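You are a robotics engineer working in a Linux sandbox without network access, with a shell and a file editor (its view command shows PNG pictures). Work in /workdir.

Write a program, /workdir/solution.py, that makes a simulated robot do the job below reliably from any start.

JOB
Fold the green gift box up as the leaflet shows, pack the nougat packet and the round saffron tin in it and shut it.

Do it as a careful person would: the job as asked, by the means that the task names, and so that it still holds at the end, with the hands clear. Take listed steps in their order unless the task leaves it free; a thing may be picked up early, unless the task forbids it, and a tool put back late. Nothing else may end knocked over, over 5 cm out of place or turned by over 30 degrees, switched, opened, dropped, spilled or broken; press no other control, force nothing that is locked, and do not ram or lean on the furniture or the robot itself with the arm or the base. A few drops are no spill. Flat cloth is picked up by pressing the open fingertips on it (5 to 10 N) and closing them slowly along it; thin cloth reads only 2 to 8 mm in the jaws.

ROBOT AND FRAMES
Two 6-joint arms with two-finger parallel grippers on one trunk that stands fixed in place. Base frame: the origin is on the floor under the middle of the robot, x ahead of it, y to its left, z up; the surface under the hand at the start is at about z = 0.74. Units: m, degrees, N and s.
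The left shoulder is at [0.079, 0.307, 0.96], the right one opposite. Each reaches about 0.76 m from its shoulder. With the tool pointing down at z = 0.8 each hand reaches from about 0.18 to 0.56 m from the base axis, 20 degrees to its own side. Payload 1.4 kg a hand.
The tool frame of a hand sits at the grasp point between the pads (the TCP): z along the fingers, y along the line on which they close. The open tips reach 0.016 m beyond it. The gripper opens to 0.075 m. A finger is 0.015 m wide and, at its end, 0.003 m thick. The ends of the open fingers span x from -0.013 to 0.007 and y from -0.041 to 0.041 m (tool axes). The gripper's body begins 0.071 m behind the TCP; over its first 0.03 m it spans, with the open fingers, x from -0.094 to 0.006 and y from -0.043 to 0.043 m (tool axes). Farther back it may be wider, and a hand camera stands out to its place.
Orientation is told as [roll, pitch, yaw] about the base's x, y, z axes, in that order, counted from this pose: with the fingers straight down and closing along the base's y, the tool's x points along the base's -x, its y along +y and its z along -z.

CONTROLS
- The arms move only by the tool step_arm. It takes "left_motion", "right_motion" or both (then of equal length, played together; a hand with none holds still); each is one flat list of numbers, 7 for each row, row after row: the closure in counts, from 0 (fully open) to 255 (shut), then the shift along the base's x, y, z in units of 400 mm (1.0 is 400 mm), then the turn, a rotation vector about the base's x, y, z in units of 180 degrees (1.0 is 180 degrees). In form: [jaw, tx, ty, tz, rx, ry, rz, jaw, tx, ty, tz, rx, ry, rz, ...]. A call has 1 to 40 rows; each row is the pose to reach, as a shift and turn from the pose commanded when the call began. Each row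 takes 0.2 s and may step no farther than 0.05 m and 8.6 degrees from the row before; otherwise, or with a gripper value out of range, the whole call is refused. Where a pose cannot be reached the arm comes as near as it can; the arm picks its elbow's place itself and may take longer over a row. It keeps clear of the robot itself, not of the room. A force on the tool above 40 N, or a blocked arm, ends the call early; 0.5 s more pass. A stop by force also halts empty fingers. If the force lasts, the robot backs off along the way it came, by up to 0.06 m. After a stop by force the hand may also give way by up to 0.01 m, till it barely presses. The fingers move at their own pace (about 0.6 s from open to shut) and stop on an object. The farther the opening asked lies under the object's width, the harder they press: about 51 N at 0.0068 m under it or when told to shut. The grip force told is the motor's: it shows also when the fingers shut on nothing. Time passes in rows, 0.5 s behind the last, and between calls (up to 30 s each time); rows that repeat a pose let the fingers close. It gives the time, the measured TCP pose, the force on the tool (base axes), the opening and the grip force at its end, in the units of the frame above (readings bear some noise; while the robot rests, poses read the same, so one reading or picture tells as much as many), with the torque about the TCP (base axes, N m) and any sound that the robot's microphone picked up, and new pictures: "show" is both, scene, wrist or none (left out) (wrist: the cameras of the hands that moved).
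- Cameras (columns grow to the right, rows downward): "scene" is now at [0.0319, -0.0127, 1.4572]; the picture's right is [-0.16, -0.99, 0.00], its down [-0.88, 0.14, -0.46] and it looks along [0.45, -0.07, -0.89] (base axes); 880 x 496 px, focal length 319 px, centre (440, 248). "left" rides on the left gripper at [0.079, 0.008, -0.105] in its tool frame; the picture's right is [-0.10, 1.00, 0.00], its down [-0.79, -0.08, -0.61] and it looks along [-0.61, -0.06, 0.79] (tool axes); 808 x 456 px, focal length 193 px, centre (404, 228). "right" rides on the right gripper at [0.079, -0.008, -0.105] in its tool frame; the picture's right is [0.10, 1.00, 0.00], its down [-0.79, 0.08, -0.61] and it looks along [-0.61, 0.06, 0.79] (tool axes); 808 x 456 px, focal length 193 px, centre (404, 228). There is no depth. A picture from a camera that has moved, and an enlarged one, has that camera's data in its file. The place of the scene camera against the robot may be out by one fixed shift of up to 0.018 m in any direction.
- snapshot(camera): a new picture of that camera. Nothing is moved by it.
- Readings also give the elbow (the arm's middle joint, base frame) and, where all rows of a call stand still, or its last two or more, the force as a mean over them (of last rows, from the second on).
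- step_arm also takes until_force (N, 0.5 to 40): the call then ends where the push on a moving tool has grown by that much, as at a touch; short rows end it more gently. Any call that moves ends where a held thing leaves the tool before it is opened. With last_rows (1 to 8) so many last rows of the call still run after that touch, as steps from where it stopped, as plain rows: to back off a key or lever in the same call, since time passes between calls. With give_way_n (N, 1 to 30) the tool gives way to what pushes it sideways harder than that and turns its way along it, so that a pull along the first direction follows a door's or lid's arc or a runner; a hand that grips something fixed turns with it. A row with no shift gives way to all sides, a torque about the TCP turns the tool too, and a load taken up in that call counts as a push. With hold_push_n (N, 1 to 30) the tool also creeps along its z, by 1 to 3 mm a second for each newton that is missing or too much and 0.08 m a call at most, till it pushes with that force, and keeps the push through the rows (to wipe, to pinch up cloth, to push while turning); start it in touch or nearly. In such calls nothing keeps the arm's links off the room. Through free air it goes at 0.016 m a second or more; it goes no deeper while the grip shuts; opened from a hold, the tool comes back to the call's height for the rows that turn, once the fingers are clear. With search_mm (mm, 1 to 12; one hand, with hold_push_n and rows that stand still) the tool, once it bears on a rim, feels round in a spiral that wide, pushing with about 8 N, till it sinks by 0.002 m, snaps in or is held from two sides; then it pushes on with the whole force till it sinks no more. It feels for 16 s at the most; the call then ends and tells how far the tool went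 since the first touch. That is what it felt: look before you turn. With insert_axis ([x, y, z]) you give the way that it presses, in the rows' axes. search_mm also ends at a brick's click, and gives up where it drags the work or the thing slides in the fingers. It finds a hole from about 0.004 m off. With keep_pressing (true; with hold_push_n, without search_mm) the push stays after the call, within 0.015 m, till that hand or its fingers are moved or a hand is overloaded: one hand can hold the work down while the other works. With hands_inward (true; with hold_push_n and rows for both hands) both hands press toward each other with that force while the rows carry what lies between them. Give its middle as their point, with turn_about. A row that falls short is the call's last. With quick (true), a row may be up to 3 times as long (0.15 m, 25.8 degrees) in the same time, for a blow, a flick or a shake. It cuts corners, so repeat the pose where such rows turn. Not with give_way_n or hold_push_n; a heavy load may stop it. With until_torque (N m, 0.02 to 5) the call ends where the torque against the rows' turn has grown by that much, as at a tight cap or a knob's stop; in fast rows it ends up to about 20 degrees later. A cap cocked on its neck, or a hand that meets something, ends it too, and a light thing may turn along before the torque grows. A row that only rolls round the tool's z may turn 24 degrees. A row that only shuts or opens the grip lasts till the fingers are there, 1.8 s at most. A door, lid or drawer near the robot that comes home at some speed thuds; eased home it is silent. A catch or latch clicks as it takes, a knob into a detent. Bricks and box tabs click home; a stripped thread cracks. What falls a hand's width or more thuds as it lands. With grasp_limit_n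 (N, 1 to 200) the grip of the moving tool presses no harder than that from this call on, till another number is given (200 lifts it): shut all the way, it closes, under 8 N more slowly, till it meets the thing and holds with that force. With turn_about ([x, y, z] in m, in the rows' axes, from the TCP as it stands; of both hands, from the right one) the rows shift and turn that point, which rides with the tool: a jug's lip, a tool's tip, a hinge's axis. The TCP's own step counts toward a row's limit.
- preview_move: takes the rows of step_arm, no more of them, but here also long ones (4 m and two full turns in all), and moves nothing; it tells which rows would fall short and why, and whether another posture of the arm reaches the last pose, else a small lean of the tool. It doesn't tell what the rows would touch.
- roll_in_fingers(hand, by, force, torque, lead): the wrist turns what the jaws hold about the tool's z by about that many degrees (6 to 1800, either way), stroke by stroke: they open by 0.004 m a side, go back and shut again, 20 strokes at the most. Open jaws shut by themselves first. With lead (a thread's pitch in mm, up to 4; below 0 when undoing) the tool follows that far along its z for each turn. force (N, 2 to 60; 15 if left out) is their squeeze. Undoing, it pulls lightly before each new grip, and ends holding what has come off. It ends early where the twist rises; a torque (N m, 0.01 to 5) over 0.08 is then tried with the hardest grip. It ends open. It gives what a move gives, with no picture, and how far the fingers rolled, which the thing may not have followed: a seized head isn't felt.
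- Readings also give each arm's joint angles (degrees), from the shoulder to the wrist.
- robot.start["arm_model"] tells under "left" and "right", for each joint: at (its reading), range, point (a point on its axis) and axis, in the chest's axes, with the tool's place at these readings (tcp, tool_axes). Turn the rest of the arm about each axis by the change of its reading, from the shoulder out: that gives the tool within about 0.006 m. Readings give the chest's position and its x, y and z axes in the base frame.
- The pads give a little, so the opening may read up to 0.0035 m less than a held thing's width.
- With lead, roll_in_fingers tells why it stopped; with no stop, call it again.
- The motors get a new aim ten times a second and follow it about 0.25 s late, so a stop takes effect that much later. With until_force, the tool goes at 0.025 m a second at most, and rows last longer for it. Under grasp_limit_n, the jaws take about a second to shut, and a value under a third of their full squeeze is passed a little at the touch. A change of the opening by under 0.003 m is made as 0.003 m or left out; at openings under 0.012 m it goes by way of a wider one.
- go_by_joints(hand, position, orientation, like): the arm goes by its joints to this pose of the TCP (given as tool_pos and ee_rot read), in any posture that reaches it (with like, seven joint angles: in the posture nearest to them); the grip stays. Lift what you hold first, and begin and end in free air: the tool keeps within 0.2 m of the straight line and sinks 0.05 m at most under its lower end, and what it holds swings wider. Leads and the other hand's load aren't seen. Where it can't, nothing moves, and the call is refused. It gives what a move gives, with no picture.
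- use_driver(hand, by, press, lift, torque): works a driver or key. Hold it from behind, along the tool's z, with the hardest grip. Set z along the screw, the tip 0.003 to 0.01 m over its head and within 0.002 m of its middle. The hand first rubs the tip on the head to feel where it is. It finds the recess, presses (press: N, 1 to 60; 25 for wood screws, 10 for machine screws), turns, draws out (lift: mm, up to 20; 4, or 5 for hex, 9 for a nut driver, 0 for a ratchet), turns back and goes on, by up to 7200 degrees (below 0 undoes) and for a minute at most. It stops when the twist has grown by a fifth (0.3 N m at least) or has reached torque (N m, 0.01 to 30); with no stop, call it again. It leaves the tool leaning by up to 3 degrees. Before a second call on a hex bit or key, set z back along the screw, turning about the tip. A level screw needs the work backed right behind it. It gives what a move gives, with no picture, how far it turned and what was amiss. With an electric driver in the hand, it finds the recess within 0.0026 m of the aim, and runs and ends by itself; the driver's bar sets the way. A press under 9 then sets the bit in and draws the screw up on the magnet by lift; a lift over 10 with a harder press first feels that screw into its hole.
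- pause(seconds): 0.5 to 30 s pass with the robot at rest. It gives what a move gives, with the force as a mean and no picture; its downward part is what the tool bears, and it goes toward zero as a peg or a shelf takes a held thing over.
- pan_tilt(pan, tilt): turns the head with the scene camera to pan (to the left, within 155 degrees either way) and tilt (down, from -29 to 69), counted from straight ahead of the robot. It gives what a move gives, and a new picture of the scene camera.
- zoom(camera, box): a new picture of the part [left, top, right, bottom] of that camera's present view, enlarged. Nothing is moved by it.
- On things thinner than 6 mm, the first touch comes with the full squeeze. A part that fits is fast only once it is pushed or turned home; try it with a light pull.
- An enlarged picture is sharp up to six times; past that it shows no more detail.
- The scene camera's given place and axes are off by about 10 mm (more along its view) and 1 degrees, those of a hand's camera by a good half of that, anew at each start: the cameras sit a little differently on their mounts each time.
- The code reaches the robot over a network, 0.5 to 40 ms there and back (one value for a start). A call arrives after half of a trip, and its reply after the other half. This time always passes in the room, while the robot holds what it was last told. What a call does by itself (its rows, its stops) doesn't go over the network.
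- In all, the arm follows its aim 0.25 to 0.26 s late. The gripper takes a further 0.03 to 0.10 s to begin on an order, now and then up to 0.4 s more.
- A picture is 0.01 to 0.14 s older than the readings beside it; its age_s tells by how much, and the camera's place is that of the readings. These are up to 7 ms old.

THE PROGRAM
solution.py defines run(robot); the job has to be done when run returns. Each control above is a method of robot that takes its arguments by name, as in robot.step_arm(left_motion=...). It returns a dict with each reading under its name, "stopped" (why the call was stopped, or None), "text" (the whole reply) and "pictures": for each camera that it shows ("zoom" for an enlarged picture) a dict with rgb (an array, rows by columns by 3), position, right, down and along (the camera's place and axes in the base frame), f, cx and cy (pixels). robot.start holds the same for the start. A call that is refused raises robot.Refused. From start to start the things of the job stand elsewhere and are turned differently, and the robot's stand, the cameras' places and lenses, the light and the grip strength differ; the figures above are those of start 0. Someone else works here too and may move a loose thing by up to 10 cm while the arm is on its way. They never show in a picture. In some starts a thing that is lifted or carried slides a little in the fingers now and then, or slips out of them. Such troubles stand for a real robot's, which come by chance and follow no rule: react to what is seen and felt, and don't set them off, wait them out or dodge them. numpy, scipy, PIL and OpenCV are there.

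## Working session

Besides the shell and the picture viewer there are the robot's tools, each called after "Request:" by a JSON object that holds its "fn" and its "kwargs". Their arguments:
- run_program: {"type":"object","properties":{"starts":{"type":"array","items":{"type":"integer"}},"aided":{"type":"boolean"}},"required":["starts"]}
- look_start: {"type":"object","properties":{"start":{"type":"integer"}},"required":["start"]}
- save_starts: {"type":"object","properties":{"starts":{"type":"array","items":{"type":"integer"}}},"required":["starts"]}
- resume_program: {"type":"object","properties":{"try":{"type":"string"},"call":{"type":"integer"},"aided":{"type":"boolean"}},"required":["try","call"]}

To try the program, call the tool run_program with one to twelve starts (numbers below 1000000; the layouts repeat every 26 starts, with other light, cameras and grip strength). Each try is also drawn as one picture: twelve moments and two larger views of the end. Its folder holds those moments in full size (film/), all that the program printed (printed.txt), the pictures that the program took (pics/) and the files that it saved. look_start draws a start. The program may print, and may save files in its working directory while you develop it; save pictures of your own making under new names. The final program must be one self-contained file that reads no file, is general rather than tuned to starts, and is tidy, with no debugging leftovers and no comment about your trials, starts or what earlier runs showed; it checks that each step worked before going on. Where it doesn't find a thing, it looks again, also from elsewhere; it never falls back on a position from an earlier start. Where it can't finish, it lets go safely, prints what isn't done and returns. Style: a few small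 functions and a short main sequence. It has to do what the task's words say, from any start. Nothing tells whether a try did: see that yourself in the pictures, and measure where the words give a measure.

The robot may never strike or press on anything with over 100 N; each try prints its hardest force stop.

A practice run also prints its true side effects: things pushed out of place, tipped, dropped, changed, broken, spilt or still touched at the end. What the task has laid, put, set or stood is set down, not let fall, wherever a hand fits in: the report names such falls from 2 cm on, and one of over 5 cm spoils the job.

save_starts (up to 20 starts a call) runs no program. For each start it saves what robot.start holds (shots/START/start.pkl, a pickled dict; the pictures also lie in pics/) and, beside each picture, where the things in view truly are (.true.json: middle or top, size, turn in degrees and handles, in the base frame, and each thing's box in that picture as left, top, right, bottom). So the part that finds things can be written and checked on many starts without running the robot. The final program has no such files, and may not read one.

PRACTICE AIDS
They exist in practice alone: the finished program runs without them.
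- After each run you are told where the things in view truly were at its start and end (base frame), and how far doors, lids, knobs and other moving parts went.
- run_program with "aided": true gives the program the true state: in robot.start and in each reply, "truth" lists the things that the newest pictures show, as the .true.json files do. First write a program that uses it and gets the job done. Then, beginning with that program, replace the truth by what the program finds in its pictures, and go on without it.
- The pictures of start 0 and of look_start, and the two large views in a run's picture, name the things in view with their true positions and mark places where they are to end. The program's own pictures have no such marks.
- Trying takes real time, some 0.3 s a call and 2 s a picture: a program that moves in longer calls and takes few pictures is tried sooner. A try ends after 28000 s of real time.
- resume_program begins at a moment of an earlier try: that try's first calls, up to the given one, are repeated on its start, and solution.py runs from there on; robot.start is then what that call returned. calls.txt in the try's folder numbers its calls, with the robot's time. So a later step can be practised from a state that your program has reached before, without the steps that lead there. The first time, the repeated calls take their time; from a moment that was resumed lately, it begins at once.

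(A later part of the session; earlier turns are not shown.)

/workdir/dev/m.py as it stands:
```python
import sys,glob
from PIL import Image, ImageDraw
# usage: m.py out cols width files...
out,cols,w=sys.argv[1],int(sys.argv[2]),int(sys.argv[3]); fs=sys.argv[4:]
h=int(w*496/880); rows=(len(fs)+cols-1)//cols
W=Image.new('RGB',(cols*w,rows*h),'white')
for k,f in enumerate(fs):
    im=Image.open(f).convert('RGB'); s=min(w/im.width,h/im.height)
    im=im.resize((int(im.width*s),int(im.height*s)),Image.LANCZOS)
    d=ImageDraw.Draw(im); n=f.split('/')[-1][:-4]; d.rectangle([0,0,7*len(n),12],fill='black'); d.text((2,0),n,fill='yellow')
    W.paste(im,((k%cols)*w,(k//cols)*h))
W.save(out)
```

```bash
cd /workdir && ls && cat src/a_arm.py && cat src/b_card.py
```

```text
__pycache__
b.sh
dev
pics
runs
shots
solution.py
src
start0
v.sh
import re

import cv2
import numpy as np
from scipy.ndimage import map_coordinates
from scipy.optimize import least_squares

# Lengths are in mm. The box frame has its origin under the middle of the box's floor, x toward
# the lid, y to the left and z up. Hand poses are written for the left hand and mirrored for the right.
LEFT, RIGHT = 1, -1
NAME = {LEFT: 'left', RIGHT: 'right'}
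STIFFNESS = np.array([80, 80, 80, 10, 10, 10]) * 1000.0
EASY_POSTURE = np.radians([0, 30, 80, 30, 90, 0])
# Spheres (x, y, z, radius) that wrap the hand, in tool axes.
HAND_SPHERES = np.array([[0, 30, 0, 15], [0, -30, 0, 15], [-75, 28, -72, 25], [-75, -28, -72, 25], [-20, 28, -72, 25],
                         [-20, -28, -72, 25], [-44, 0, -135, 42], [30, 0, -130, 25], [95, 0, -115, 36]])


class Failed(Exception):
    """A step did not work."""


def turn(vector):
    return cv2.Rodrigues(np.asarray(vector, float))[0]


def turn_vector(matrix):
    return cv2.Rodrigues(matrix)[0].ravel()


def rx(deg): return turn([np.radians(deg), 0, 0])
def ry(deg): return turn([0, np.radians(deg), 0])
def rz(deg): return turn([0, 0, np.radians(deg)])
def sin(deg): return np.sin(np.radians(deg))
def cos(deg): return np.cos(np.radians(deg))


def aim(lean=0, pitch=0, yaw=0):
    """Tool axes: the hand leans outward and toward the robot; at yaw 90 the jaws close along x."""
    return rx(-lean) @ ry(-pitch) @ rz(-yaw) @ np.diag([-1.0, 1, -1])


class Pose:
    """A fingertip's place, the tool's axes, the opening, which tip (1, -1, 0 for midway) and the force to exert."""

    def __init__(self, p, axes, gap=0, tip=0, force=(0, 0, 0), grip=False):
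        self.p, self.axes, self.gap, self.tip = np.array(p, float), axes, gap, tip
        self.force, self.grip = np.array(force, float), grip

    def but(self, by=0, **changes):
        return Pose(**{**vars(self), 'p': self.p + by, **changes})

    def back(self, distance):
        return self.but(by=-distance * self.axes[:, 2], force=(0, 0, 0))

    def turned(self, matrix, about):
        return self.but(p=about + matrix @ (self.p - about), axes=matrix @ self.axes)

    def toward(self, other, t):
        def mix(a, b): return a + t * (b - a)
        axes = turn(t * turn_vector(other.axes @ self.axes.T)) @ self.axes
        return Pose(mix(self.p, other.p), axes, mix(self.gap, other.gap), mix(self.tip, other.tip),
                    mix(self.force, other.force), other.grip)

    def rows_to(self, other, step):
        angle = np.degrees(np.linalg.norm(turn_vector(other.axes @ self.axes.T)))
        return max(np.linalg.norm(other.p - self.p) / step, angle / min(6, step / 2 + 1),
                   np.linalg.norm(other.force - self.force) / 2.5, abs(other.gap - self.gap) / 15)

    def offset(self):
        return np.array([1.5, self.tip * (self.gap / 2 + 1), 16])

    def jaw(self):
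        return 255 if self.grip else int(round(255 * (1 - np.clip(self.gap, 0, 75) / 75)))


class Arm:
    """Kinematics of one arm, and the joint angles that it was last sent to."""

    def __init__(self, start, side):
        model, used = start['arm_model'][NAME[side]], [0, 1, 3, 4, 5, 6]
        chest = np.array(start['chest position'])
        self.side, self.name = side, NAME[side]
        self.at, self.limits = np.radians(model['at'])[used], np.radians(model['range'])[used]
        self.points = (np.array(model['point'])[used] + chest) * 1000
        self.axes = np.array([a / np.linalg.norm(a) for a in np.array(model['axis'])[used]])
        self.tcp, self.tool = (np.array(model['tcp']) + chest) * 1000, turn(turn_vector(np.array(model['tool_axes']).T))
        self.error = np.zeros(6)
        self.sent, self.wanted, self.lead, self.pose = self.read(start), self.read(start), np.zeros(6), None
        self.target = np.r_[self.sent, 0]

    def read(self, reply):
        return np.radians(np.delete(reply[self.name + '_joint angles'], 2))

    def forward(self, q):
        """TCP, tool axes, Jacobian and a point on each joint's axis."""
        rot, shift, axes, points = np.eye(3), np.zeros(3), [], []
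        for axis, point, angle in zip(self.axes, self.points, q - self.at):
            axes.append(rot @ axis)
            points.append(rot @ point + shift)
            rot = rot @ turn(axis * angle)
            shift = points[-1] - rot @ point
        tcp, axes, points = rot @ self.tcp + shift, np.array(axes), np.array(points)
        return tcp, rot @ self.tool, np.vstack([np.cross(axes, tcp - points).T, axes.T]), points

    def inverse(self, tcp, axes, q):
        """Joint readings that truly put the tool there, or None."""
        weight = np.array([1, 1, 1, 200, 200, 200])
        for q in (q, EASY_POSTURE):
            for _ in range(40):
                p, rot, jac, _ = self.forward(q + self.error)
                miss, jac = np.r_[tcp - p, turn_vector(axes @ rot.T)] * weight, jac * weight[:, None]
                if np.linalg.norm(miss) < 0.05:
                    return q
                step = np.linalg.solve(jac.T @ jac + 30 * np.eye(6), jac.T @ miss)
                q = np.clip(q + step * min(1, 0.4 / np.abs(step).max()), *self.limits.T)
        return None

    def lag(self, q):
        """How far each joint trails its command; the shoulder's friction grows with the arm's reach."""
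        joints = self.forward(q)[3]
        elbow, wrist = (joints[[2, 4]] - joints[1])[:, :2] @ (joints[4] - joints[1])[:2] / np.linalg.norm((joints[4] - joints[1])[:2])
        return np.radians([0.3, 0.35 + abs(0.00105 * elbow + 0.00175 * wrist), 0.75, 0.8, 0.88, 0.75])

    def rows_to(self, q):
        (p0, r0), (p1, r1) = self.forward(self.sent)[:2], self.forward(q)[:2]
        return int(max(np.linalg.norm(p1 - p0) / 45, np.linalg.norm(turn_vector(r1 @ r0.T)) / np.radians(7.8))) + 1

    def spheres(self, q):
        tcp, rot, _, j = self.forward(q)
        links = [j[4], j[3], (2 * j[3] + j[2]) / 3, (j[3] + 2 * j[2]) / 3, j[2]]
        return np.vstack([tcp + HAND_SPHERES[:, :3] @ rot.T, links]), np.r_[HAND_SPHERES[:, 3], 50, 59, 50, 50, 60]


class Rig:
    """Moves both arms through poses given in the box frame, allowing for their soft, sticky joints."""

    def __init__(self, robot):
        self.robot, self.reply = robot, robot.start
        self.arms = {side: Arm(robot.start, side) for side in NAME}
        self.origin, self.yaw = np.array([0, 0, 740.0]), 0.0

    def frame(self, side):
        return rz(self.yaw) @ np.diag([1.0, side, 1])

    def tool(self, side, pose):
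        frame = self.frame(side)
        return self.origin + frame @ (pose.p - pose.axes @ pose.offset()), frame @ pose.axes @ np.diag([1.0, side, 1])

    def pose_of(self, side, q, like):
        tcp, rot = self.arms[side].forward(q + self.arms[side].error)[:2]
        axes = self.frame(side).T @ rot @ np.diag([1.0, side, 1])
        return like.but(p=self.frame(side).T @ (tcp - self.origin) + axes @ like.offset(), axes=axes)

    def tip(self, side):
        """Where the fingertip is by the readings."""
        arm = self.arms[side]
        return self.pose_of(side, arm.read(self.reply), arm.pose).p

    def at(self, side):
        return self.arms[side].pose

    def set_box(self, origin, yaw):
        self.origin, self.yaw = np.array(origin, float), yaw
        for side, arm in self.arms.items():
            arm.pose = arm.pose and self.pose_of(side, arm.wanted, arm.pose)

    def solve(self, side, pose, q):
        q = self.arms[side].inverse(*self.tool(side, pose), q)
        if q is None:
            raise Failed('the %s hand cannot reach %s' % (NAME[side], pose.p.round()))
        return q

    def plan(self, paths, step, swing):
        """Joint angles and poses, row by row, for hands that keep in step; with swing, the first pose is reached by the joints."""
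        rows = {side: [(self.arms[side].wanted, self.at(side))] for side in paths}
        for index, goals in enumerate(zip(*paths.values())):
            legs = [(side, goal, *rows[side][-1]) for side, goal in zip(paths, goals)]
            if swing and index == 0:
                changes = [self.solve(side, goal, q) - q for side, goal, q, _ in legs]
                count = int(np.degrees(np.abs(changes).max()) / 4) + 1
                for (side, goal, q, _), change in zip(legs, changes):
                    rows[side] += [(q + change * (i + 1) / count, goal) for i in range(count)]
                continue
            count = int(max(last.rows_to(goal, step) for _, goal, _, last in legs)) + 1
            for side, goal, q, last in legs:
                for i in range(count):
                    between = last.toward(goal, (i + 1) / count)
                    q = self.solve(side, between, q)
                    rows[side].append((q, between))
        return {side: plan[1:] for side, plan in rows.items()}

    def targets(self, side, rows):
        """Joint targets that lead the wanted ones by the friction's lag and by the force to exert."""
        arm, out = self.arms[side], []
        for q, pose in rows:
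            arm.lead = np.clip(arm.lead + (q - arm.wanted) / np.radians(0.15), -1, 1)
            arm.wanted, arm.pose = q, pose
            push = arm.forward(q + arm.error)[2][:3].T @ self.frame(side) @ pose.force / STIFFNESS
            target = np.clip(q + arm.lag(q) * arm.lead + push, arm.limits[:, 0] + 0.005, arm.limits[:, 1] - 0.005)
            arm.target = np.r_[target, pose.jaw()]
            out.append(arm.target)
        return out

    def send(self, targets, options):
        """One call with the first of the targets (rows of {side: joints and jaw}); gives those that remain."""
        starts = {side: self.arms[side].forward(self.arms[side].sent)[:2] for side in targets[0]}
        motions, done = {side: [] for side in starts}, [0]
        while done[-1] < len(targets) and len(done) <= 40:
            row = targets[done[-1]]
            parts = max(self.arms[side].rows_to(target[:6]) for side, target in row.items())
            for side, target in row.items():
                arm, (p0, r0) = self.arms[side], starts[side]
                arm.sent = arm.sent + (target[:6] - arm.sent) / parts
                p, r = arm.forward(arm.sent)[:2]
                motions[side] += [target[6], *((p - p0) / 400), *(turn_vector(r @ r0.T) / np.pi)]
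            done.append(done[-1] + (parts == 1))
        self.reply = self.robot.step_arm(**{NAME[s] + '_motion': [float(v) for v in m] for s, m in motions.items()}, **options)
        stopped = self.reply['stopped'] or ''.join(line for line in self.reply['text'].split('\n') if 'out of reach' in line)
        if 'left the tool' in stopped:
            for arm in self.arms.values():
                arm.sent = arm.read(self.reply)
            still = {side: arm.target for side, arm in self.arms.items()}
            return [{**still, **row} for row in targets[done[int(re.search(r'row (\d+)', stopped).group(1)) - 1]:]]
        if stopped:
            for side in NAME:
                self.restart(side)
            raise Failed('a move ended early: ' + stopped)
        return targets[done[-1]:]

    def move(self, paths, step=12, swing=False, hold=1, **options):
        """Run one hand or both ({side: pose or poses}) along straight lines, step mm a row."""
        plans = self.plan({side: p if isinstance(p, list) else [p] for side, p in paths.items()}, step, swing)
        targets = [dict(zip(plans, row)) for row in zip(*[self.targets(side, plan) for side, plan in plans.items()])]
        targets += targets[-1:] * hold
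        while targets:
            targets = self.send(targets, options)

    def restart(self, side):
        """Command the arm to where it is, so that later moves count from a known pose."""
        arm, now = self.arms[side], self.reply
        arm.sent, arm.wanted, arm.lead = arm.read(now), arm.read(now), np.zeros(6)
        arm.pose = self.pose_of(side, arm.wanted, arm.pose.but(force=(0, 0, 0)))
        self.reply = self.robot.go_by_joints(hand=arm.name, position=now[arm.name + '_tool_pos'],
                                             orientation=now[arm.name + '_ee_rot'], like=now[arm.name + '_joint angles'])

    def width(self, side):
        return self.reply[NAME[side] + '_grip_width'] * 1000

    def room(self, paths):
        """Least slack (mm or degrees) along the paths: to joint limits, the trunk and the other arm."""
        slack, spheres = [], {s: [a.spheres(a.wanted)] for s, a in self.arms.items()}
        for side, poses in paths.items():
            arm, q, spheres[side] = self.arms[side], EASY_POSTURE, []
            for pose in poses:
                q = arm.inverse(*self.tool(side, pose), q)
                if q is None:
                    return -99
                slack.append(3 * np.degrees(np.abs(arm.limits - q[:, None]).min()))
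                centres, radii = arm.spheres(q)
                spheres[side].append((centres, radii))
                slack.append((np.linalg.norm(np.maximum(centres[:, [0, 2]] - [160, 875], 0), axis=1) - radii).min())
        slack += [(np.linalg.norm(a[:, None] - b, axis=2) - ra[:, None] - rb).min()
                  for a, ra in spheres[LEFT] for b, rb in spheres[RIGHT]]
        return min(slack)

    def choose(self, paths_for, choices, enough=20):
        """The first of the choices whose paths leave enough room, else the roomiest."""
        rooms = []
        for choice in choices:
            rooms.append(self.room(paths_for(choice)))
            if rooms[-1] >= enough:
                break
        return choices[int(np.argmax(rooms))]


# The left half of the flat blank. Each panel: parent, a point on its crease, the turn that folds it, outline.
PANELS = {
    'floor': (None, None, None, [(-56.5, 0), (-56.5, 93), (56.5, 93), (56.5, 0)]),
    'front': ('floor', (-56.5, 0), ry, [(-105.5, 0), (-106.5, 4.5), (-110, 9), (-116, 11), (-116, 91.5), (-56.5, 91.5), (-56.5, 0)]),
    'back': ('floor', (56.5, 0), lambda a: ry(-a), [(56.5, 0), (56.5, 91.5), (116, 91.5), (116, 0)]),
    'lid': ('back', (116, 0), lambda a: ry(-a), [(116, 0), (116, 83.5), (226.5, 83.5), (226.5, 0)]),
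    'tuck': ('lid', (226.5, 0), lambda a: ry(-a), [(226.5, 0), (226.5, 78), (259, 78), (267, 76.4), (274, 71.5), (279, 64.5), (280.5, 56.5), (280.5, 0)]),
    'front ear': ('front', (0, 90), rx, [(-114.5, 90), (-112, 118), (-99, 144), (-62, 144), (-58.8, 141), (-58.8, 90)]),
    'back ear': ('back', (0, 90), rx, [(58.8, 90), (58.8, 141), (62, 144), (99, 144), (112, 118), (114.5, 90)]),
    'outer': ('floor', (0, 93), rx, [(-58, 93), (-58.3, 152), (58.3, 152), (58, 93)]),
    'top': ('outer', (0, 152), rx, [(-58.3, 152), (-54.5, 159), (54.5, 159), (58.3, 152)]),
    'inner': ('top', (0, 159), rx, [(-54.3, 159), (-51, 218.5), (51, 218.5), (54.3, 159)]),
    'wing': ('lid', (0, 82), rx, [(119, 82), (121.8, 93.6), (128.7, 105), (138.7, 115.3), (151.5, 124.7), (166, 133.1), (203.3, 133.1), (220.3, 82)]),
}


def placed(panel, angles):
    """The turn and shift that take a panel from the flat blank to its place, with its creases at these angles."""
    parent, crease, fold, _ = PANELS[panel]
    if parent is None:
        return np.eye(3), np.zeros(3)
    (rot, shift), own, crease = placed(parent, angles), fold(angles.get(panel, 0)), np.array([*crease, 1.5])
    return rot @ own, shift + rot @ (crease - own @ crease)


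def on(panel, angles, x, y, z=1.5):
    rot, shift = placed(panel, angles)
    return shift + rot @ [x, y, z]


def finger_points():
    """Points on the edges of the shut fingers, in tool axes from between their tips."""
    d = np.arange(0, 69, 1.5)
    wide = np.interp(d, [0, 10, 30, 45, 55, 68], [-5.5, -14.5, -36.5, -51.5, -65.5, -95])
    thick = np.interp(d, [0, 25, 68], [2, 7, 28])
    return np.vstack([np.c_[5.5 + t * (wide - 5.5), sign * (thick + t * (2.5 - thick)), -d]
                      for t in np.linspace(0, 1, 9) for sign in (1, -1)])


FINGER = finger_points()


def behind(panel, angles, x, y, axes, face=-1):
    """Shut fingers with their tips at (x, y) of a panel, just touching its outer (-1) or inner (1) face."""
    rot, shift = placed(panel, angles)
    points = FINGER @ axes.T @ rot + [x, y, 0]
    outline = np.float32(PANELS[panel][3])
    over = [cv2.pointPolygonTest(outline, (float(p[0]), abs(float(p[1]))), False) >= 0 for p in points]
    depth = 1.5 + (-face * points[over, 2]).max()
    return Pose(shift + rot @ [x, y, 1.5 + face * depth], axes)
```

```bash
cd /workdir && cat dev/h.py dev/s1.py dev/s2.py dev/x1.py
```

```text
# ---- development harness
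import pickle, os
np.set_printoptions(precision=1, suppress=True, linewidth=200)
OFF0 = {LEFT: np.radians([-0.89, -0.25, 1.09, -1.1, -1.9, 0.1]), RIGHT: np.radians([0.34, 0.62, -0.27, 0.86, 2.76, 0.69])}
class Count:
    def __init__(s, r): s.r = r; s.n = 0; s.start = r.start; s.Refused = getattr(r, 'Refused', KeyError)
    def __getattr__(s, k):
        def f(**a):
            s.n += 1; r = getattr(s.r, k)(**a)
            ex = [l for l in r['text'].split('\n') if not l.startswith(('clock', 'left_', 'right_', 'chest', 'head', 'left joints', 'right joints'))]
            if ex and k in ('step_arm', 'pause'): print('  !%d' % s.n, str(ex)[:200])
            return r
        return f
TRUE = {}
def T(A, cam='scene', sync=False, tag='', show=()):
    if cam == 'scene':
        c = A.cam0; q = (A.origin / 1000 + [0.02, 0, 0.04] - c['position']) @ np.array([c['right'], c['down'], c['along']]).T
        u = np.array([c['cx'], c['cy']]) + c['f'] * q[:2] / q[2]
        r = A.robot.zoom(camera='scene', box=[int(u[0] - 120), int(u[1] - 67), int(u[0] + 120), int(u[1] + 67)])
    else: r = A.robot.snapshot(camera=NAME[cam])
    o = []
    for t in r.get('truth') or []:
        TRUE[t['name']] = t
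        if t['name'] == 'green gift box':
            o.append('box %s %.1f tilt %s' % ((np.array(t['centre']) * 1000 - A.origin).round(0), t['yaw'] + 90 - A.yaw, t['tilt']))
            if sync: A.set_box([t['centre'][0] * 1000, t['centre'][1] * 1000, 740], t['yaw'] + 90)
        elif 'now' in t and abs(t['now']) > 1.5: o.append(''.join(x[0] for x in t['name'].split()[3:]).upper() + '=%.0f' % t['now'])
    o += ['%s@%s' % (n, (rz(-A.yaw) @ (np.array(t['centre']) * 1000 - A.origin)).round(0)) for t in r.get('truth') or [] for n in show if t['name'] == 'green gift box ' + n]
    print('T%d' % A.robot.n, tag, ' '.join(sorted(o)), '|', *['%s%s w%.0f' % (NAME[s][0], (A.tip(s) - A.at(s).p).round(0), A.width(s)) for s in NAME if A.at(s)])
def pack(o):
    if type(o).__name__ in ('Arm', 'Pose', 'Eye', 'Card'): return ('@', type(o).__name__, pack(vars(o)))
    if isinstance(o, dict): return {k: pack(v) for k, v in o.items()}
    return o
def unpack(o):
    if isinstance(o, tuple) and len(o) == 3 and isinstance(o[0], str) and o[0] == '@':
        x = object.__new__(globals()[o[1]]); vars(x).update(unpack(o[2])); return x
    if isinstance(o, dict): return {k: unpack(v) for k, v in o.items()}
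    return o
def stages(robot, todo, resume=None):
    fake = type(robot).__name__ == 'Fake'
    if resume:
        d = unpack(pickle.load(open('/workdir/runs/%s/%s.pkl' % resume, 'rb')))
        A = object.__new__(Rig); A.robot = Count(robot); A.reply = robot.start; A.robot.n = d.pop('n'); vars(A).update(d)
        for a in A.arms.values():
            if not hasattr(a, 'target'): a.target = np.r_[a.sent, a.pose.jaw()]
        if fake and robot.BOX[0] != 345: A.origin = np.array(robot.BOX)
    else:
        A = Rig(Count(robot)); A.cam0 = {k: v for k, v in robot.start['pictures']['scene'].items() if k != 'rgb'}
        for s in NAME: A.arms[s].error = OFF0[s]
        A.origin = np.array(robot.BOX if fake else [345, 50, 740.])
    for f in todo:
        try: f(A)
        except Failed as e:
            if fake: raise
            import traceback; print('FAILED', e, [(f.name, f.lineno) for f in traceback.extract_tb(e.__traceback__)][1:-1]); return
        pickle.dump(pack({**{k: v for k, v in vars(A).items() if k not in ('robot', 'reply')}, 'n': A.robot.n}), open(f.__name__ + '.pkl', 'wb')); print('==', f.__name__, 'ends at call', A.robot.n)
CARD = {LEFT: {}, RIGHT: {}}
def card(s=0, **k):
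    for side in ([s] if s else NAME): CARD[side].update({n.replace('_', ' '): v for n, v in k.items()})

PARK = Pose([-30, 230, 190], aim(15, 10, 20))
FRONT_CREASE = np.array([-56.5, 0, 1.5])
END = {'front': -1, 'back': 1}
def park(A, *sides): A.move({s: PARK.but(gap=A.at(s).gap if A.at(s) else 0) for s in sides}, swing=True)
def press(A, side, pose, force=16):
    A.move({side: [pose.but(by=[0, 0, 45]), pose.but(by=[0, 0, 12]), pose.but(by=[0, 0, -2]), pose.but(force=[0, 0, -force])]}, swing=True)
def lift(A, side, by=45):
    A.move({side: [A.at(side).but(force=(0, 0, 0)), A.at(side).but(by=[0, 0, by], force=(0, 0, 0))]}, hold=0)

def slide_to(A, x, y, pose):
    goal = np.array([x, y, 740])
    for _ in range(3):
        d = rz(-A.yaw) @ (goal - A.origin)
        if np.linalg.norm(d) < 9 and abs(A.yaw) < 4: break
        press(A, LEFT, pose, 5)
        u = d / np.linalg.norm(d)
        A.move({LEFT: [A.at(LEFT).but(force=4 * u + [0, 0, -5]), A.at(LEFT).turned(rz(-1.2 * A.yaw), np.zeros(3)).but(by=1.2 * d + 3 * u, force=4 * u + [0, 0, -5])]}, step=10)
        lift(A, LEFT, 70); A.set_box(goal, 0)
        T(A, sync=True)

def slide(A):
    park(A, LEFT, RIGHT)
    slide_to(A, 385, max(A.origin[1], 130), Pose([0, 0, 3], aim(0, 10), 70))

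def get_under(A, s, x, y, pitch, last_pitch, F=6, lean=7):
    tip = Pose([x, y + 8, 5 * sin(pitch)], aim(lean, pitch), 70, 1)
    edge = tip.but(by=[0, -7, 0])
    A.move({s: [tip.but(by=[0, 0, 30]), tip.but(by=[0, 0, 8])]}, swing=True, hold=0)
    A.move({s: [tip.but(by=[0, 0, -3]), tip.but(force=[0, 0, -2.5]), edge.but(force=[0, -2.5, -1.5]), edge.but(force=[0, -F, -2])]}, step=4)
    up = edge.but(by=[0, -3, 20], force=[0, -F, 0])
    flat = up.but(axes=aim(60, pitch), gap=40, force=[0, -F, -1])
    A.move({s: [edge.but(force=[0, -F, -1]), up]}, step=6, hold=0); T(A, s, tag='up')
    A.move({s: [flat, flat.but(by=[0, -8, -6], force=(0, 0, 0)), flat.but(by=[0, -10, -6], axes=aim(55, last_pitch), force=(0, 0, 0))]}, step=6, hold=0); T(A, s, sync=True)

def ear_grip(wall, angle, ear, slant, **more):
    angles = {wall: angle, wall + ' ear': ear}
    return Pose(on(wall + ' ear', angles, END[wall] * 87, 123), placed(wall, angles)[0] @ aim(90 - ear, -END[wall] * slant), 3, grip=True).but(**more)

def wall_grip(angle, **more):
    return Pose([-56.5, 45, 33], aim(28, 0, 90), 3, grip=True).turned(ry(angle - 90), FRONT_CREASE).but(**more)

def wing_grip(angle, lid=0, **more):
    wing = np.interp(angle + lid, [0, 21, 50, 70, 90, 110, 130, 170], [35, 25, 18, 8, 0, -8, -15, -22])
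    angles = {'back': angle, 'lid': lid, 'wing': wing}
    return Pose(on('wing', angles, 184, 112), placed('lid', angles)[0] @ aim(90 - wing, -3), 3, grip=True).but(**more)

def pinch(A, s, force=30):
    A.move({s: A.at(s).but(grip=True, gap=3)}, hold=5, grasp_limit_n=force)
    if A.width(s) < 1: raise Failed('nothing gripped')

def let_go(A, s, gap=24, back=60):
    A.move({s: A.at(s).but(grip=False, gap=gap, force=(0, 0, 0))}, hold=3)
    A.move({s: A.at(s).back(back)}, hold=0)

def raise_by_ear(A, s, wall, ear, slant, pitch):
    for attempt in range(4):
        get_under(A, s, 82 * END[wall], 144, pitch, -END[wall] * slant)
        A.move({s: [A.at(s).but(p=[86 * END[wall], 124, 20]), ear_grip(wall, 0, ear, slant, gap=14, grip=False)]}, step=6)
        try: pinch(A, s); break
        except Failed: let_go(A, s, 30, 40)
    else: raise Failed('no ear')
    T(A, s)
    A.move({s: [ear_grip(wall, a, ear, slant) for a in range(6, 49, 6)]}); T(A, s)

def backear(A, s=RIGHT):
    press(A, -s, Pose([-30, 40, 3], aim(0, 33, 90)), 20); T(A, sync=True)
    raise_by_ear(A, s, 'back', 42, 0, 8)
    A.move({s: [ear_grip('back', a, 42, 0) for a in range(42, 20, -6)]})
    let_go(A, s, 30, 50); T(A, s, sync=True)

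def back_push(angle, force):
    return Pose(on('back', {'back': angle}, 106, 25, -0.5), aim(15, -20, 90), force=ry(-np.interp(angle, [130, 160], [155, 172])) @ [0, 0, force])

def back(A, s=RIGHT):
    take = wing_grip(21, grip=False, gap=60)
    A.move({s: [take.back(50), take]}, swing=True); pinch(A, s, 200)
    A.move({s: [wing_grip(a, (a - 20) / 5, force=ry(-a) @ [0, 0, a / 60]) for a in range(25, 101, 5)]}); T(A, s)
    at = A.at(-s).but(force=(0, 0, 0))
    A.move({-s: [at, at.but(by=[0, 0, 12]), at.but(by=[-10, 20, 30]), at.but(by=[-10, 130, 40]), Pose([-30, 220, 70], aim(12, 20, 90)), Pose([50, 200, 80], aim(15, -10, 90))]}, hold=0)
    A.move({s: [wing_grip(a, 14, force=[0, 0, -3.5]) for a in range(107, 133, 5)]}, hold=0)
    A.move({-s: back_push(125, 0).but(by=[0, 0, 35])}); T(A, s)
    A.move({-s: [back_push(a, f) for a, f in ((130, 0), (138, 5), (145, 10), (150, 16), (152, 20), (154, 20), (156, 20))],
            s: [wing_grip(a, l, force=[0, 0, f]) for a, l, f in ((132, 14, -3), (138, 8, -2), (144, 0, 0), (148, -15, 0), (150, -35, 0), (150, -58, 0), (153, -25, 0))]}, step=6); T(A, s)
    let_go(A, s, 60, 25)
    A.move({s: Pose([10, 190, 120], aim(65, 0, 0), 60)}, swing=True, hold=0)
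    A.move({-s: back_push(160, 24)}, hold=15); T(A, s)
    A.move({-s: [back_push(a, f) for a, f in ((150, 12), (140, 6), (125, 3), (110, 0), (95, 0))] + [Pose([108, 30, 66], aim(20, -6, 90))]}, step=6, hold=0); T(A, s)
    A.move({-s: Pose([110, 200, 80], aim(15, 0, 90))}, hold=0); T(A, s); card(back=95, lid=-18, back_ear=-44)
    park(A, LEFT, RIGHT); T(A, sync=True)

FRONT_HOLD = Pose([55, 35, 3], aim(35, 0, 90), 70)
def front_edge(angle):
    r, lean, pitch, along, lifting = keyed(angle, [(0, 60, 15, 15, 7, 0), (20, 59, 18, 24, 6, 0.8), (40, 58, 25, 26, 4, 1.2), (60, 48, 33, 22, 1, 2), (100, 44, 35, 0, 0, 3)])
    return Pose(on('front', {'front': angle}, -56.5 - r, 35, 1 if angle < 45 else -2), aim(lean, pitch, 90), 50, -1, ry(angle) @ [along, 0, lifting])

def front_push(angle):
    pitch = np.interp(angle, [50, 90, 125, 170], [28, 8, -4, 0])
    spot = behind('front', {'front': angle}, -103, 35, aim(38, pitch, 90))
    force = np.interp(angle, [50, 90, 135, 147, 160], [0, 2.5, 6, 14, 22])
    return spot.but(force=ry(angle + np.interp(angle, [120, 150], [0, 10])) @ [0, 0, force])

def front_hold(A, s=RIGHT):
    slide_to(A, 415, A.origin[1], Pose([0, 0, 3], aim(0, 10), 70))
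    press(A, -s, FRONT_HOLD, 20); T(A, sync=True)

def front(A, s=RIGHT):
    edge = front_edge(0).but(force=(0, 0, 0)); tip = edge.but(by=[-7, 0, 0])
    A.move({s: [tip.but(by=[0, 0, 30]), tip.but(by=[0, 0, 8])]}, swing=True, hold=0)
    A.move({s: [tip.but(by=[0, 0, -3]), tip.but(force=[0, 0, -2.5]), edge.but(force=[2.5, 0, -1.5]), edge.but(force=[7, 0, -2])]}, step=4); T(A, s)
    A.move({s: [edge.but(force=[7, 0, -1])] + [front_edge(a) for a in (5, 10, 15, 20)]}, step=6); T(A, s)
    A.move({s: [front_edge(a) for a in (30, 40)]}, step=6); T(A, s)
    A.move({s: [front_edge(a) for a in (50, 60, 70, 80, 90, 100)]}, step=6); T(A, s)
    A.move({s: [front_edge(a).but(force=(0, 0, 0)) for a in (85, 70, 55)]}, hold=0)
    A.move({s: A.at(s).back(45)}, hold=0); T(A, s); card(front=52)

def crease(A, s=RIGHT):
    start = front_push(50).but(by=[-14, 0, 0], force=(0, 0, 0))
    A.move({s: [start.but(by=[-12, 15, 35]), start]})
    A.move({s: [front_push(a) for a in range(55, 136, 10)]}, step=7); T(A, s)
    A.move({s: [front_push(a) for a in (141, 147, 153, 160)]}, step=7, hold=10); T(A, s); print(A.reply['right_ft_force'])
    A.move({s: [front_push(a).but(force=front_push(a).force * max(0, a - 95) / 120) for a in range(150, 84, -13)] + [front_push(85).but(by=[-12, 0, 0], force=(0, 0, 0))]}, step=6); T(A, s)
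    A.move({s: A.at(s).back(70)}); lift(A, -s, 70); card(front=95, front_ear=-43); park(A, LEFT, RIGHT); T(A, sync=True)

def keyed(x, table):
    table = np.array(table, float)
    return [np.interp(x, table[:, 0], column) for column in table.T[1:]]

EAR_AIM = {'front': [(-60, 36, 0, 12, 90), (-30, 36, 10, 20, 90), (0, 36, 30, 20, 90), (35, 30, 40, 22, 70), (70, 25, 45, 20, 60), (100, 23, 45, 15, 65),
                     (115, 23, 40, 10, 65), (130, 23, 35, 0, 65), (142, 23, 25, 0, 65), (155, 23, 25, -10, 85)],
           'back': [(0, 18, 50, 8, 0), (35, 20, 50, 15, 0), (70, 22, 42, 28, 25), (100, 22, 40, 30, 35), (120, 22, 40, 28, 55), (155, 22, 38, 28, 60)]}
HOLD = Pose([0, 60, 3], aim(35, 3, 90), 60)

def ear_push(wall, ear, force, stands=92):
    angles = {wall: stands + np.interp(ear, [0, 40, 90, 150], [0, 4, 0, -8]), wall + ' ear': ear}
    height, *slant = keyed(ear, EAR_AIM[wall])
    spot = behind(wall + ' ear', angles, END[wall] * (56.5 + height), 129, aim(*slant))
    return spot.but(force=placed(wall + ' ear', angles)[0] @ [0, 0, force])

def ear_path(wall):
    if wall == 'back':
        first = [Pose([108, 112, 15], aim(50, 3, 0)), Pose([85, 122, 16], aim(50, 5, 0))]
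        return first + [ear_push(wall, e, 0.4 + e / 100) for e in range(0, 151, 15)]
    return [ear_push(wall, e, max(0, 0.4 + e / 100)) for e in range(-60, 151, 15)]

def fold_ear(A, s, wall):
    path = ear_path(wall)
    A.move({s: Pose([0, 220, 100], aim(45, 10, 20))}, swing=True, hold=0)
    A.move({s: [path[0].back(65), path[0]]}, swing=True); T(A, s)
    for part in (path[1:-10], path[-10:-5], path[-5:-2], path[-2:]):
        A.move({s: part}, step=8); T(A, s)
    A.move({s: [ear_push(wall, e, max(0, e - 90) / 60) for e in (135, 120, 100, 80, 65)]}, step=10, hold=0)
    A.move({s: A.at(s).back(70)}, hold=0); T(A, s, sync=True); card(s, **{wall + '_ear': 80})

def ears_r(A, s=RIGHT):
    slide_to(A, 385, A.origin[1], Pose([0, 20, 3], aim(20, 3, 90), 50))
    press(A, -s, HOLD, 16); T(A, sync=True)
    fold_ear(A, s, 'back'); fold_ear(A, s, 'front')

def flap_tip(outer, curl, y=197):
    return on('inner', {'outer': outer, 'top': curl, 'inner': curl}, -6, y, -1)

def flap_up(A, s=RIGHT):
    pitch = 15 if s == RIGHT else 25
    get_under(A, s, 0, 218.5, pitch, pitch, 7, 20)
    A.move({s: [Pose(flap_tip(a, a / 4, 203), aim(min(60, 85 - 1.3 * a), pitch), 40, 1, rx(a) @ [0, 0, a / 50]) for a in (15, 25, 35, 45, 55)]}, step=8); T(A, s)
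    A.move({s: [Pose(flap_tip(a, a / 6, 203), aim(min(60, 85 - 1.3 * a), pitch), 40, 1) for a in (45, 35, 25, 18)]}, step=10, hold=0)
    A.move({s: A.at(s).back(50)}, hold=0); T(A, s, sync=True)

def roll_pose(outer, curl, lean, fy, fz):
    inner = flap_tip(outer, curl)
    gap = (96.5 - inner[1]) / cos(lean) if outer == 90 else np.interp(outer, [40, 80], [0, 44])
    return Pose(inner, aim(lean, 30), gap, -1, [0, fy, fz])

ROLL = [(20, 2, 62, 0, 0), (35, 6, 60, -.3, .5), (50, 11, 60, -.8, .5), (65, 16, 60, -1.3, .3), (80, 22, 55, -2, 0), (90, 30, 45, -2.5, -1),
        (90, 38, 36, -2.5, -2), (90, 45, 28, -2.5, -2.5), (90, 53, 20, -2, -3), (90, 62, 12, -1.5, -3.5), (90, 72, 5, -1, -3), (90, 82, 0, 0, -2)]

def roll(A, s=RIGHT):
    path = [roll_pose(*k) for k in ROLL]
    A.move({s: [path[0].back(50), path[0]]}); T(A, s)
    for part in (path[1:4], path[4:6], path[6:8], path[8:10], path[10:]):
        A.move({s: part}, step=7); T(A, s)
    A.move({s: Pose([-6, 90, 24], aim(0, 30), 8, 0, [0, 0, -1], grip=True)}, hold=5, grasp_limit_n=30); T(A, s)
    A.move({s: A.at(s).but(force=[0, 0, -10])}, hold=3); T(A, s)
    let_go(A, s, 35, 70); T(A, s); T(A, sync=True)

def run(robot):
    stages(robot, [ears_r, flap_up, roll], ('052_start0', 'crease'))

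def run(robot):
    stages(robot, [front_hold, front, crease], ('033_start0', 'slide'))
```

Request:
{"fn": "resume_program", "kwargs": {"try": "033_start0", "call": 13, "aided": true}}

```text
start 0: the program ran to its end; ended at 96 s after 38 calls; force stops 0; side effects: none; picture: runs/065_start0/film.png
truly, at the start (base frame, m): green gift box middle [0.345, 0.05, 0.741], turned -90.0 degrees; nougat packet middle [0.385, -0.315, 0.756], turned -75.0 degrees; green gift box inside top [0.349, 0.05, 0.743], turned -90.0 degrees; round saffron tin middle [0.296, -0.338, 0.756], turned -75.0 degrees; sweets board middle [0.339, -0.327, 0.744], turned -75.0 degrees; green gift box left inner wall middle [0.345, 0.238, 0.741], turned to 0.0 degrees (shut 90.0, open 0.0); green gift box left wall top middle [0.345, 0.206, 0.741], turned to 0.0 degrees (shut 90.0, open 0.0); green gift box right inner wall middle [0.345, -0.138, 0.741], turned to 0.0 degrees (shut 90.0, open 0.0); green gift box left outer wall middle [0.345, 0.173, 0.741], turned to -0.0 degrees (shut 90.0, open 0.0); green gift box right wall top middle [0.345, -0.106, 0.741], turned to 0.0 degrees (shut 90.0, open 0.0); green gift box left front ear middle [0.26, 0.165, 0.741], turned to -0.0 degrees (shut 90.0, open 0.0); green gift box right outer wall middle [0.345, -0.073, 0.741], turned to -0.0 degrees (shut 90.0, open 0.0); green gift box left back ear middle [0.43, 0.165, 0.741], turned to 0.0 degrees (shut 90.0, open 0.0); green gift box right back ear middle [0.43, -0.065, 0.741], turned to 0.0 degrees (shut 90.0, open 0.0); green gift box right front ear middle [0.26, -0.065, 0.741], turned to -0.0 degrees (shut 90.0, open 0.0); green gift box right lid wing middle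 [0.516, -0.054, 0.741], turned to 0.0 degrees (shut 90.0, open 0.0)
truly, at the end (base frame, m): green gift box middle [0.421, 0.132, 0.742], turned -94.0 degrees; nougat packet middle [0.385, -0.315, 0.756], turned -75.0 degrees; green gift box inside top [0.425, 0.132, 0.743], turned -94.0 degrees; round saffron tin middle [0.296, -0.338, 0.756], turned -75.0 degrees; green gift box right inner wall middle [0.409, -0.056, 0.742], turned to 0.0 degrees (shut 90.0, open 0.0); green gift box left inner wall middle [0.433, 0.32, 0.742], turned to -0.0 degrees (shut 90.0, open 0.0); green gift box right wall top middle [0.411, -0.023, 0.742], turned to 0.0 degrees (shut 90.0, open 0.0); green gift box left wall top middle [0.431, 0.288, 0.742], turned to -0.0 degrees (shut 90.0, open 0.0); green gift box right outer wall middle [0.413, 0.009, 0.742], turned to 0.0 degrees (shut 90.0, open 0.0); green gift box left outer wall middle [0.429, 0.255, 0.742], turned to 0.0 degrees (shut 90.0, open 0.0); green gift box right front ear middle [0.329, 0.023, 0.742], turned to 0.0 degrees (shut 90.0, open 0.0); green gift box left front ear middle [0.344, 0.252, 0.742], turned to 0.0 degrees (shut 90.0, open 0.0); green gift box right back ear middle [0.498, 0.012, 0.742], turned to 0.0 degrees (shut 90.0, open 0.0); green gift box left back ear middle [0.513, 0.241, 0.742], turned to 0.0 degrees (shut 90.0, open 0.0); sweets board middle [0.339, -0.327, 0.744], turned -75.0 degrees; green gift box front wall middle [0.335, 0.138, 0.742], turned to 0.5 degrees (shut 90.0, open 0.0)
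truly, parts that move: green gift box left inner wall turns from 90 (shut) to 0 (open) degrees: 0 at the start, 0 to 0 on the way, -0 at the end; green gift box left wall top turns from 90 (shut) to 0 (open) degrees: 0 at the start, 0 to 0 on the way, -0 at the end; green gift box right inner wall turns from 90 (shut) to 0 (open) degrees: 0 at the start, 0 to 0 on the way, 0 at the end; green gift box left outer wall turns from 90 (shut) to 0 (open) degrees: -0 at the start, -0 to -0 on the way, 0 at the end; green gift box right wall top turns from 90 (shut) to 0 (open) degrees: 0 at the start, 0 to 0 on the way, 0 at the end; green gift box left front ear turns from 90 (shut) to 0 (open) degrees: -0 at the start, -0 to -0 on the way, 0 at the end; green gift box right outer wall turns from 90 (shut) to 0 (open) degrees: -0 at the start, -0 to -0 on the way, 0 at the end; green gift box left back ear turns from 90 (shut) to 0 (open) degrees: 0 at the start, 0 to 0 on the way, 0 at the end
T17  box [-7.  0.  2.] -5.0 tilt 0 | l[ 2.  1. -2.] w70 r[-2. -1. -1.] w0
T21  box [-1. -1.  2.] -4.0 tilt 0 | l[ 2.  4. -2.] w70 r[-2. -1. -1.] w0
T25  box [6. 2. 2.] -4.0 tilt 0 | l[ 4.  3. -2.] w70 r[-2. -1. -1.] w0
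T28  box [0. 0. 1.] 0.0 tilt 0 | l[-6.  2. -2.] w70 r[-2. -1. -2.] w0
== front_hold ends at call 28
T31  box [0. 0. 1.] 0.0 tilt 0 | l[-7.  2. -2.] w70 r[1. 1. 2.] w51
T33  FW=5 box [0. 0. 2.] 0.0 tilt 0 | l[-6.  2. -2.] w70 r[ -3.   1. -10.] w51
T35  box [0. 0. 1.] 0.0 tilt 0 | l[-6.  1. -2.] w70 r[13.  7. -4.] w50
T37  box [0. 0. 1.] 0.0 tilt 0 | l[-6.  1. -2.] w70 r[23.  1.  3.] w50
T40  box [0. 0. 1.] 0.0 tilt 0 | l[-6.  1. -2.] w70 r[ 3. -0.  1.] w50
== front ends at call 40
T43  box [0. 0. 1.] 0.0 tilt 0 | l[-6.  1. -2.] w70 r[ 24.  12. -15.] w0
T45  box [0. 0. 1.] 0.0 tilt 0 | l[-6.  1. -2.] w70 r[ 13.  26. -23.] w0
[-0.9, -0.5, 20.8]
T47  box [0. 0. 1.] 0.0 tilt 0 | l[-6.  1. -2.] w70 r[ 1.  3. -4.] w0
T51  box [0. 0. 2.] 0.0 tilt 0 | l[-5. -0. -2.] w70 r[-1.  2. -1.] w0
== crease ends at call 51
```

```bash
cd /workdir && head -20 runs/065_start0/printed.txt; ls runs/065_start0/pics; cat v.sh; ./v.sh 3 520
```

```text
T17  box [-7.  0.  2.] -5.0 tilt 0 | l[ 2.  1. -2.] w70 r[-2. -1. -1.] w0
T21  box [-1. -1.  2.] -4.0 tilt 0 | l[ 2.  4. -2.] w70 r[-2. -1. -1.] w0
T25  box [6. 2. 2.] -4.0 tilt 0 | l[ 4.  3. -2.] w70 r[-2. -1. -1.] w0
T28  box [0. 0. 1.] 0.0 tilt 0 | l[-6.  2. -2.] w70 r[-2. -1. -2.] w0
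== front_hold ends at call 28
T31  box [0. 0. 1.] 0.0 tilt 0 | l[-7.  2. -2.] w70 r[1. 1. 2.] w51
T33  FW=5 box [0. 0. 2.] 0.0 tilt 0 | l[-6.  2. -2.] w70 r[ -3.   1. -10.] w51
T35  box [0. 0. 1.] 0.0 tilt 0 | l[-6.  1. -2.] w70 r[13.  7. -4.] w50
T37  box [0. 0. 1.] 0.0 tilt 0 | l[-6.  1. -2.] w70 r[23.  1.  3.] w50
T40  box [0. 0. 1.] 0.0 tilt 0 | l[-6.  1. -2.] w70 r[ 3. -0.  1.] w50
== front ends at call 40
T43  box [0. 0. 1.] 0.0 tilt 0 | l[-6.  1. -2.] w70 r[ 24.  12. -15.] w0
T45  box [0. 0. 1.] 0.0 tilt 0 | l[-6.  1. -2.] w70 r[ 13.  26. -23.] w0
[-0.9, -0.5, 20.8]
T47  box [0. 0. 1.] 0.0 tilt 0 | l[-6.  1. -2.] w70 r[ 1.  3. -4.] w0
T51  box [0. 0. 2.] 0.0 tilt 0 | l[-5. -0. -2.] w70 r[-1.  2. -1.] w0
== crease ends at call 51
018_zoom.json
018_zoom.png
023_zoom.json
023_zoom.png
028_zoom.json
028_zoom.png
033_zoom.json
033_zoom.png
037_zoom.json
037_zoom.png
041_right.json
041_right.png
043_right.json
043_right.png
045_right.json
045_right.png
048_right.json
048_right.png
051_right.json
051_right.png
055_right.json
055_right.png
058_right.json
058_right.png
060_right.json
060_right.png
066_zoom.json
066_zoom.png
#!/bin/bash
# v.sh cols width [glob] : montage of last run's pictures
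cd /workdir; d=${RUN:-$(ls -d runs/* | tail -1)}; echo $d
python3 dev/m.py pics/a.png $1 $2 $(ls $d/pics/${3:-*}.png | grep -v '/000_')
runs/065_start0
```

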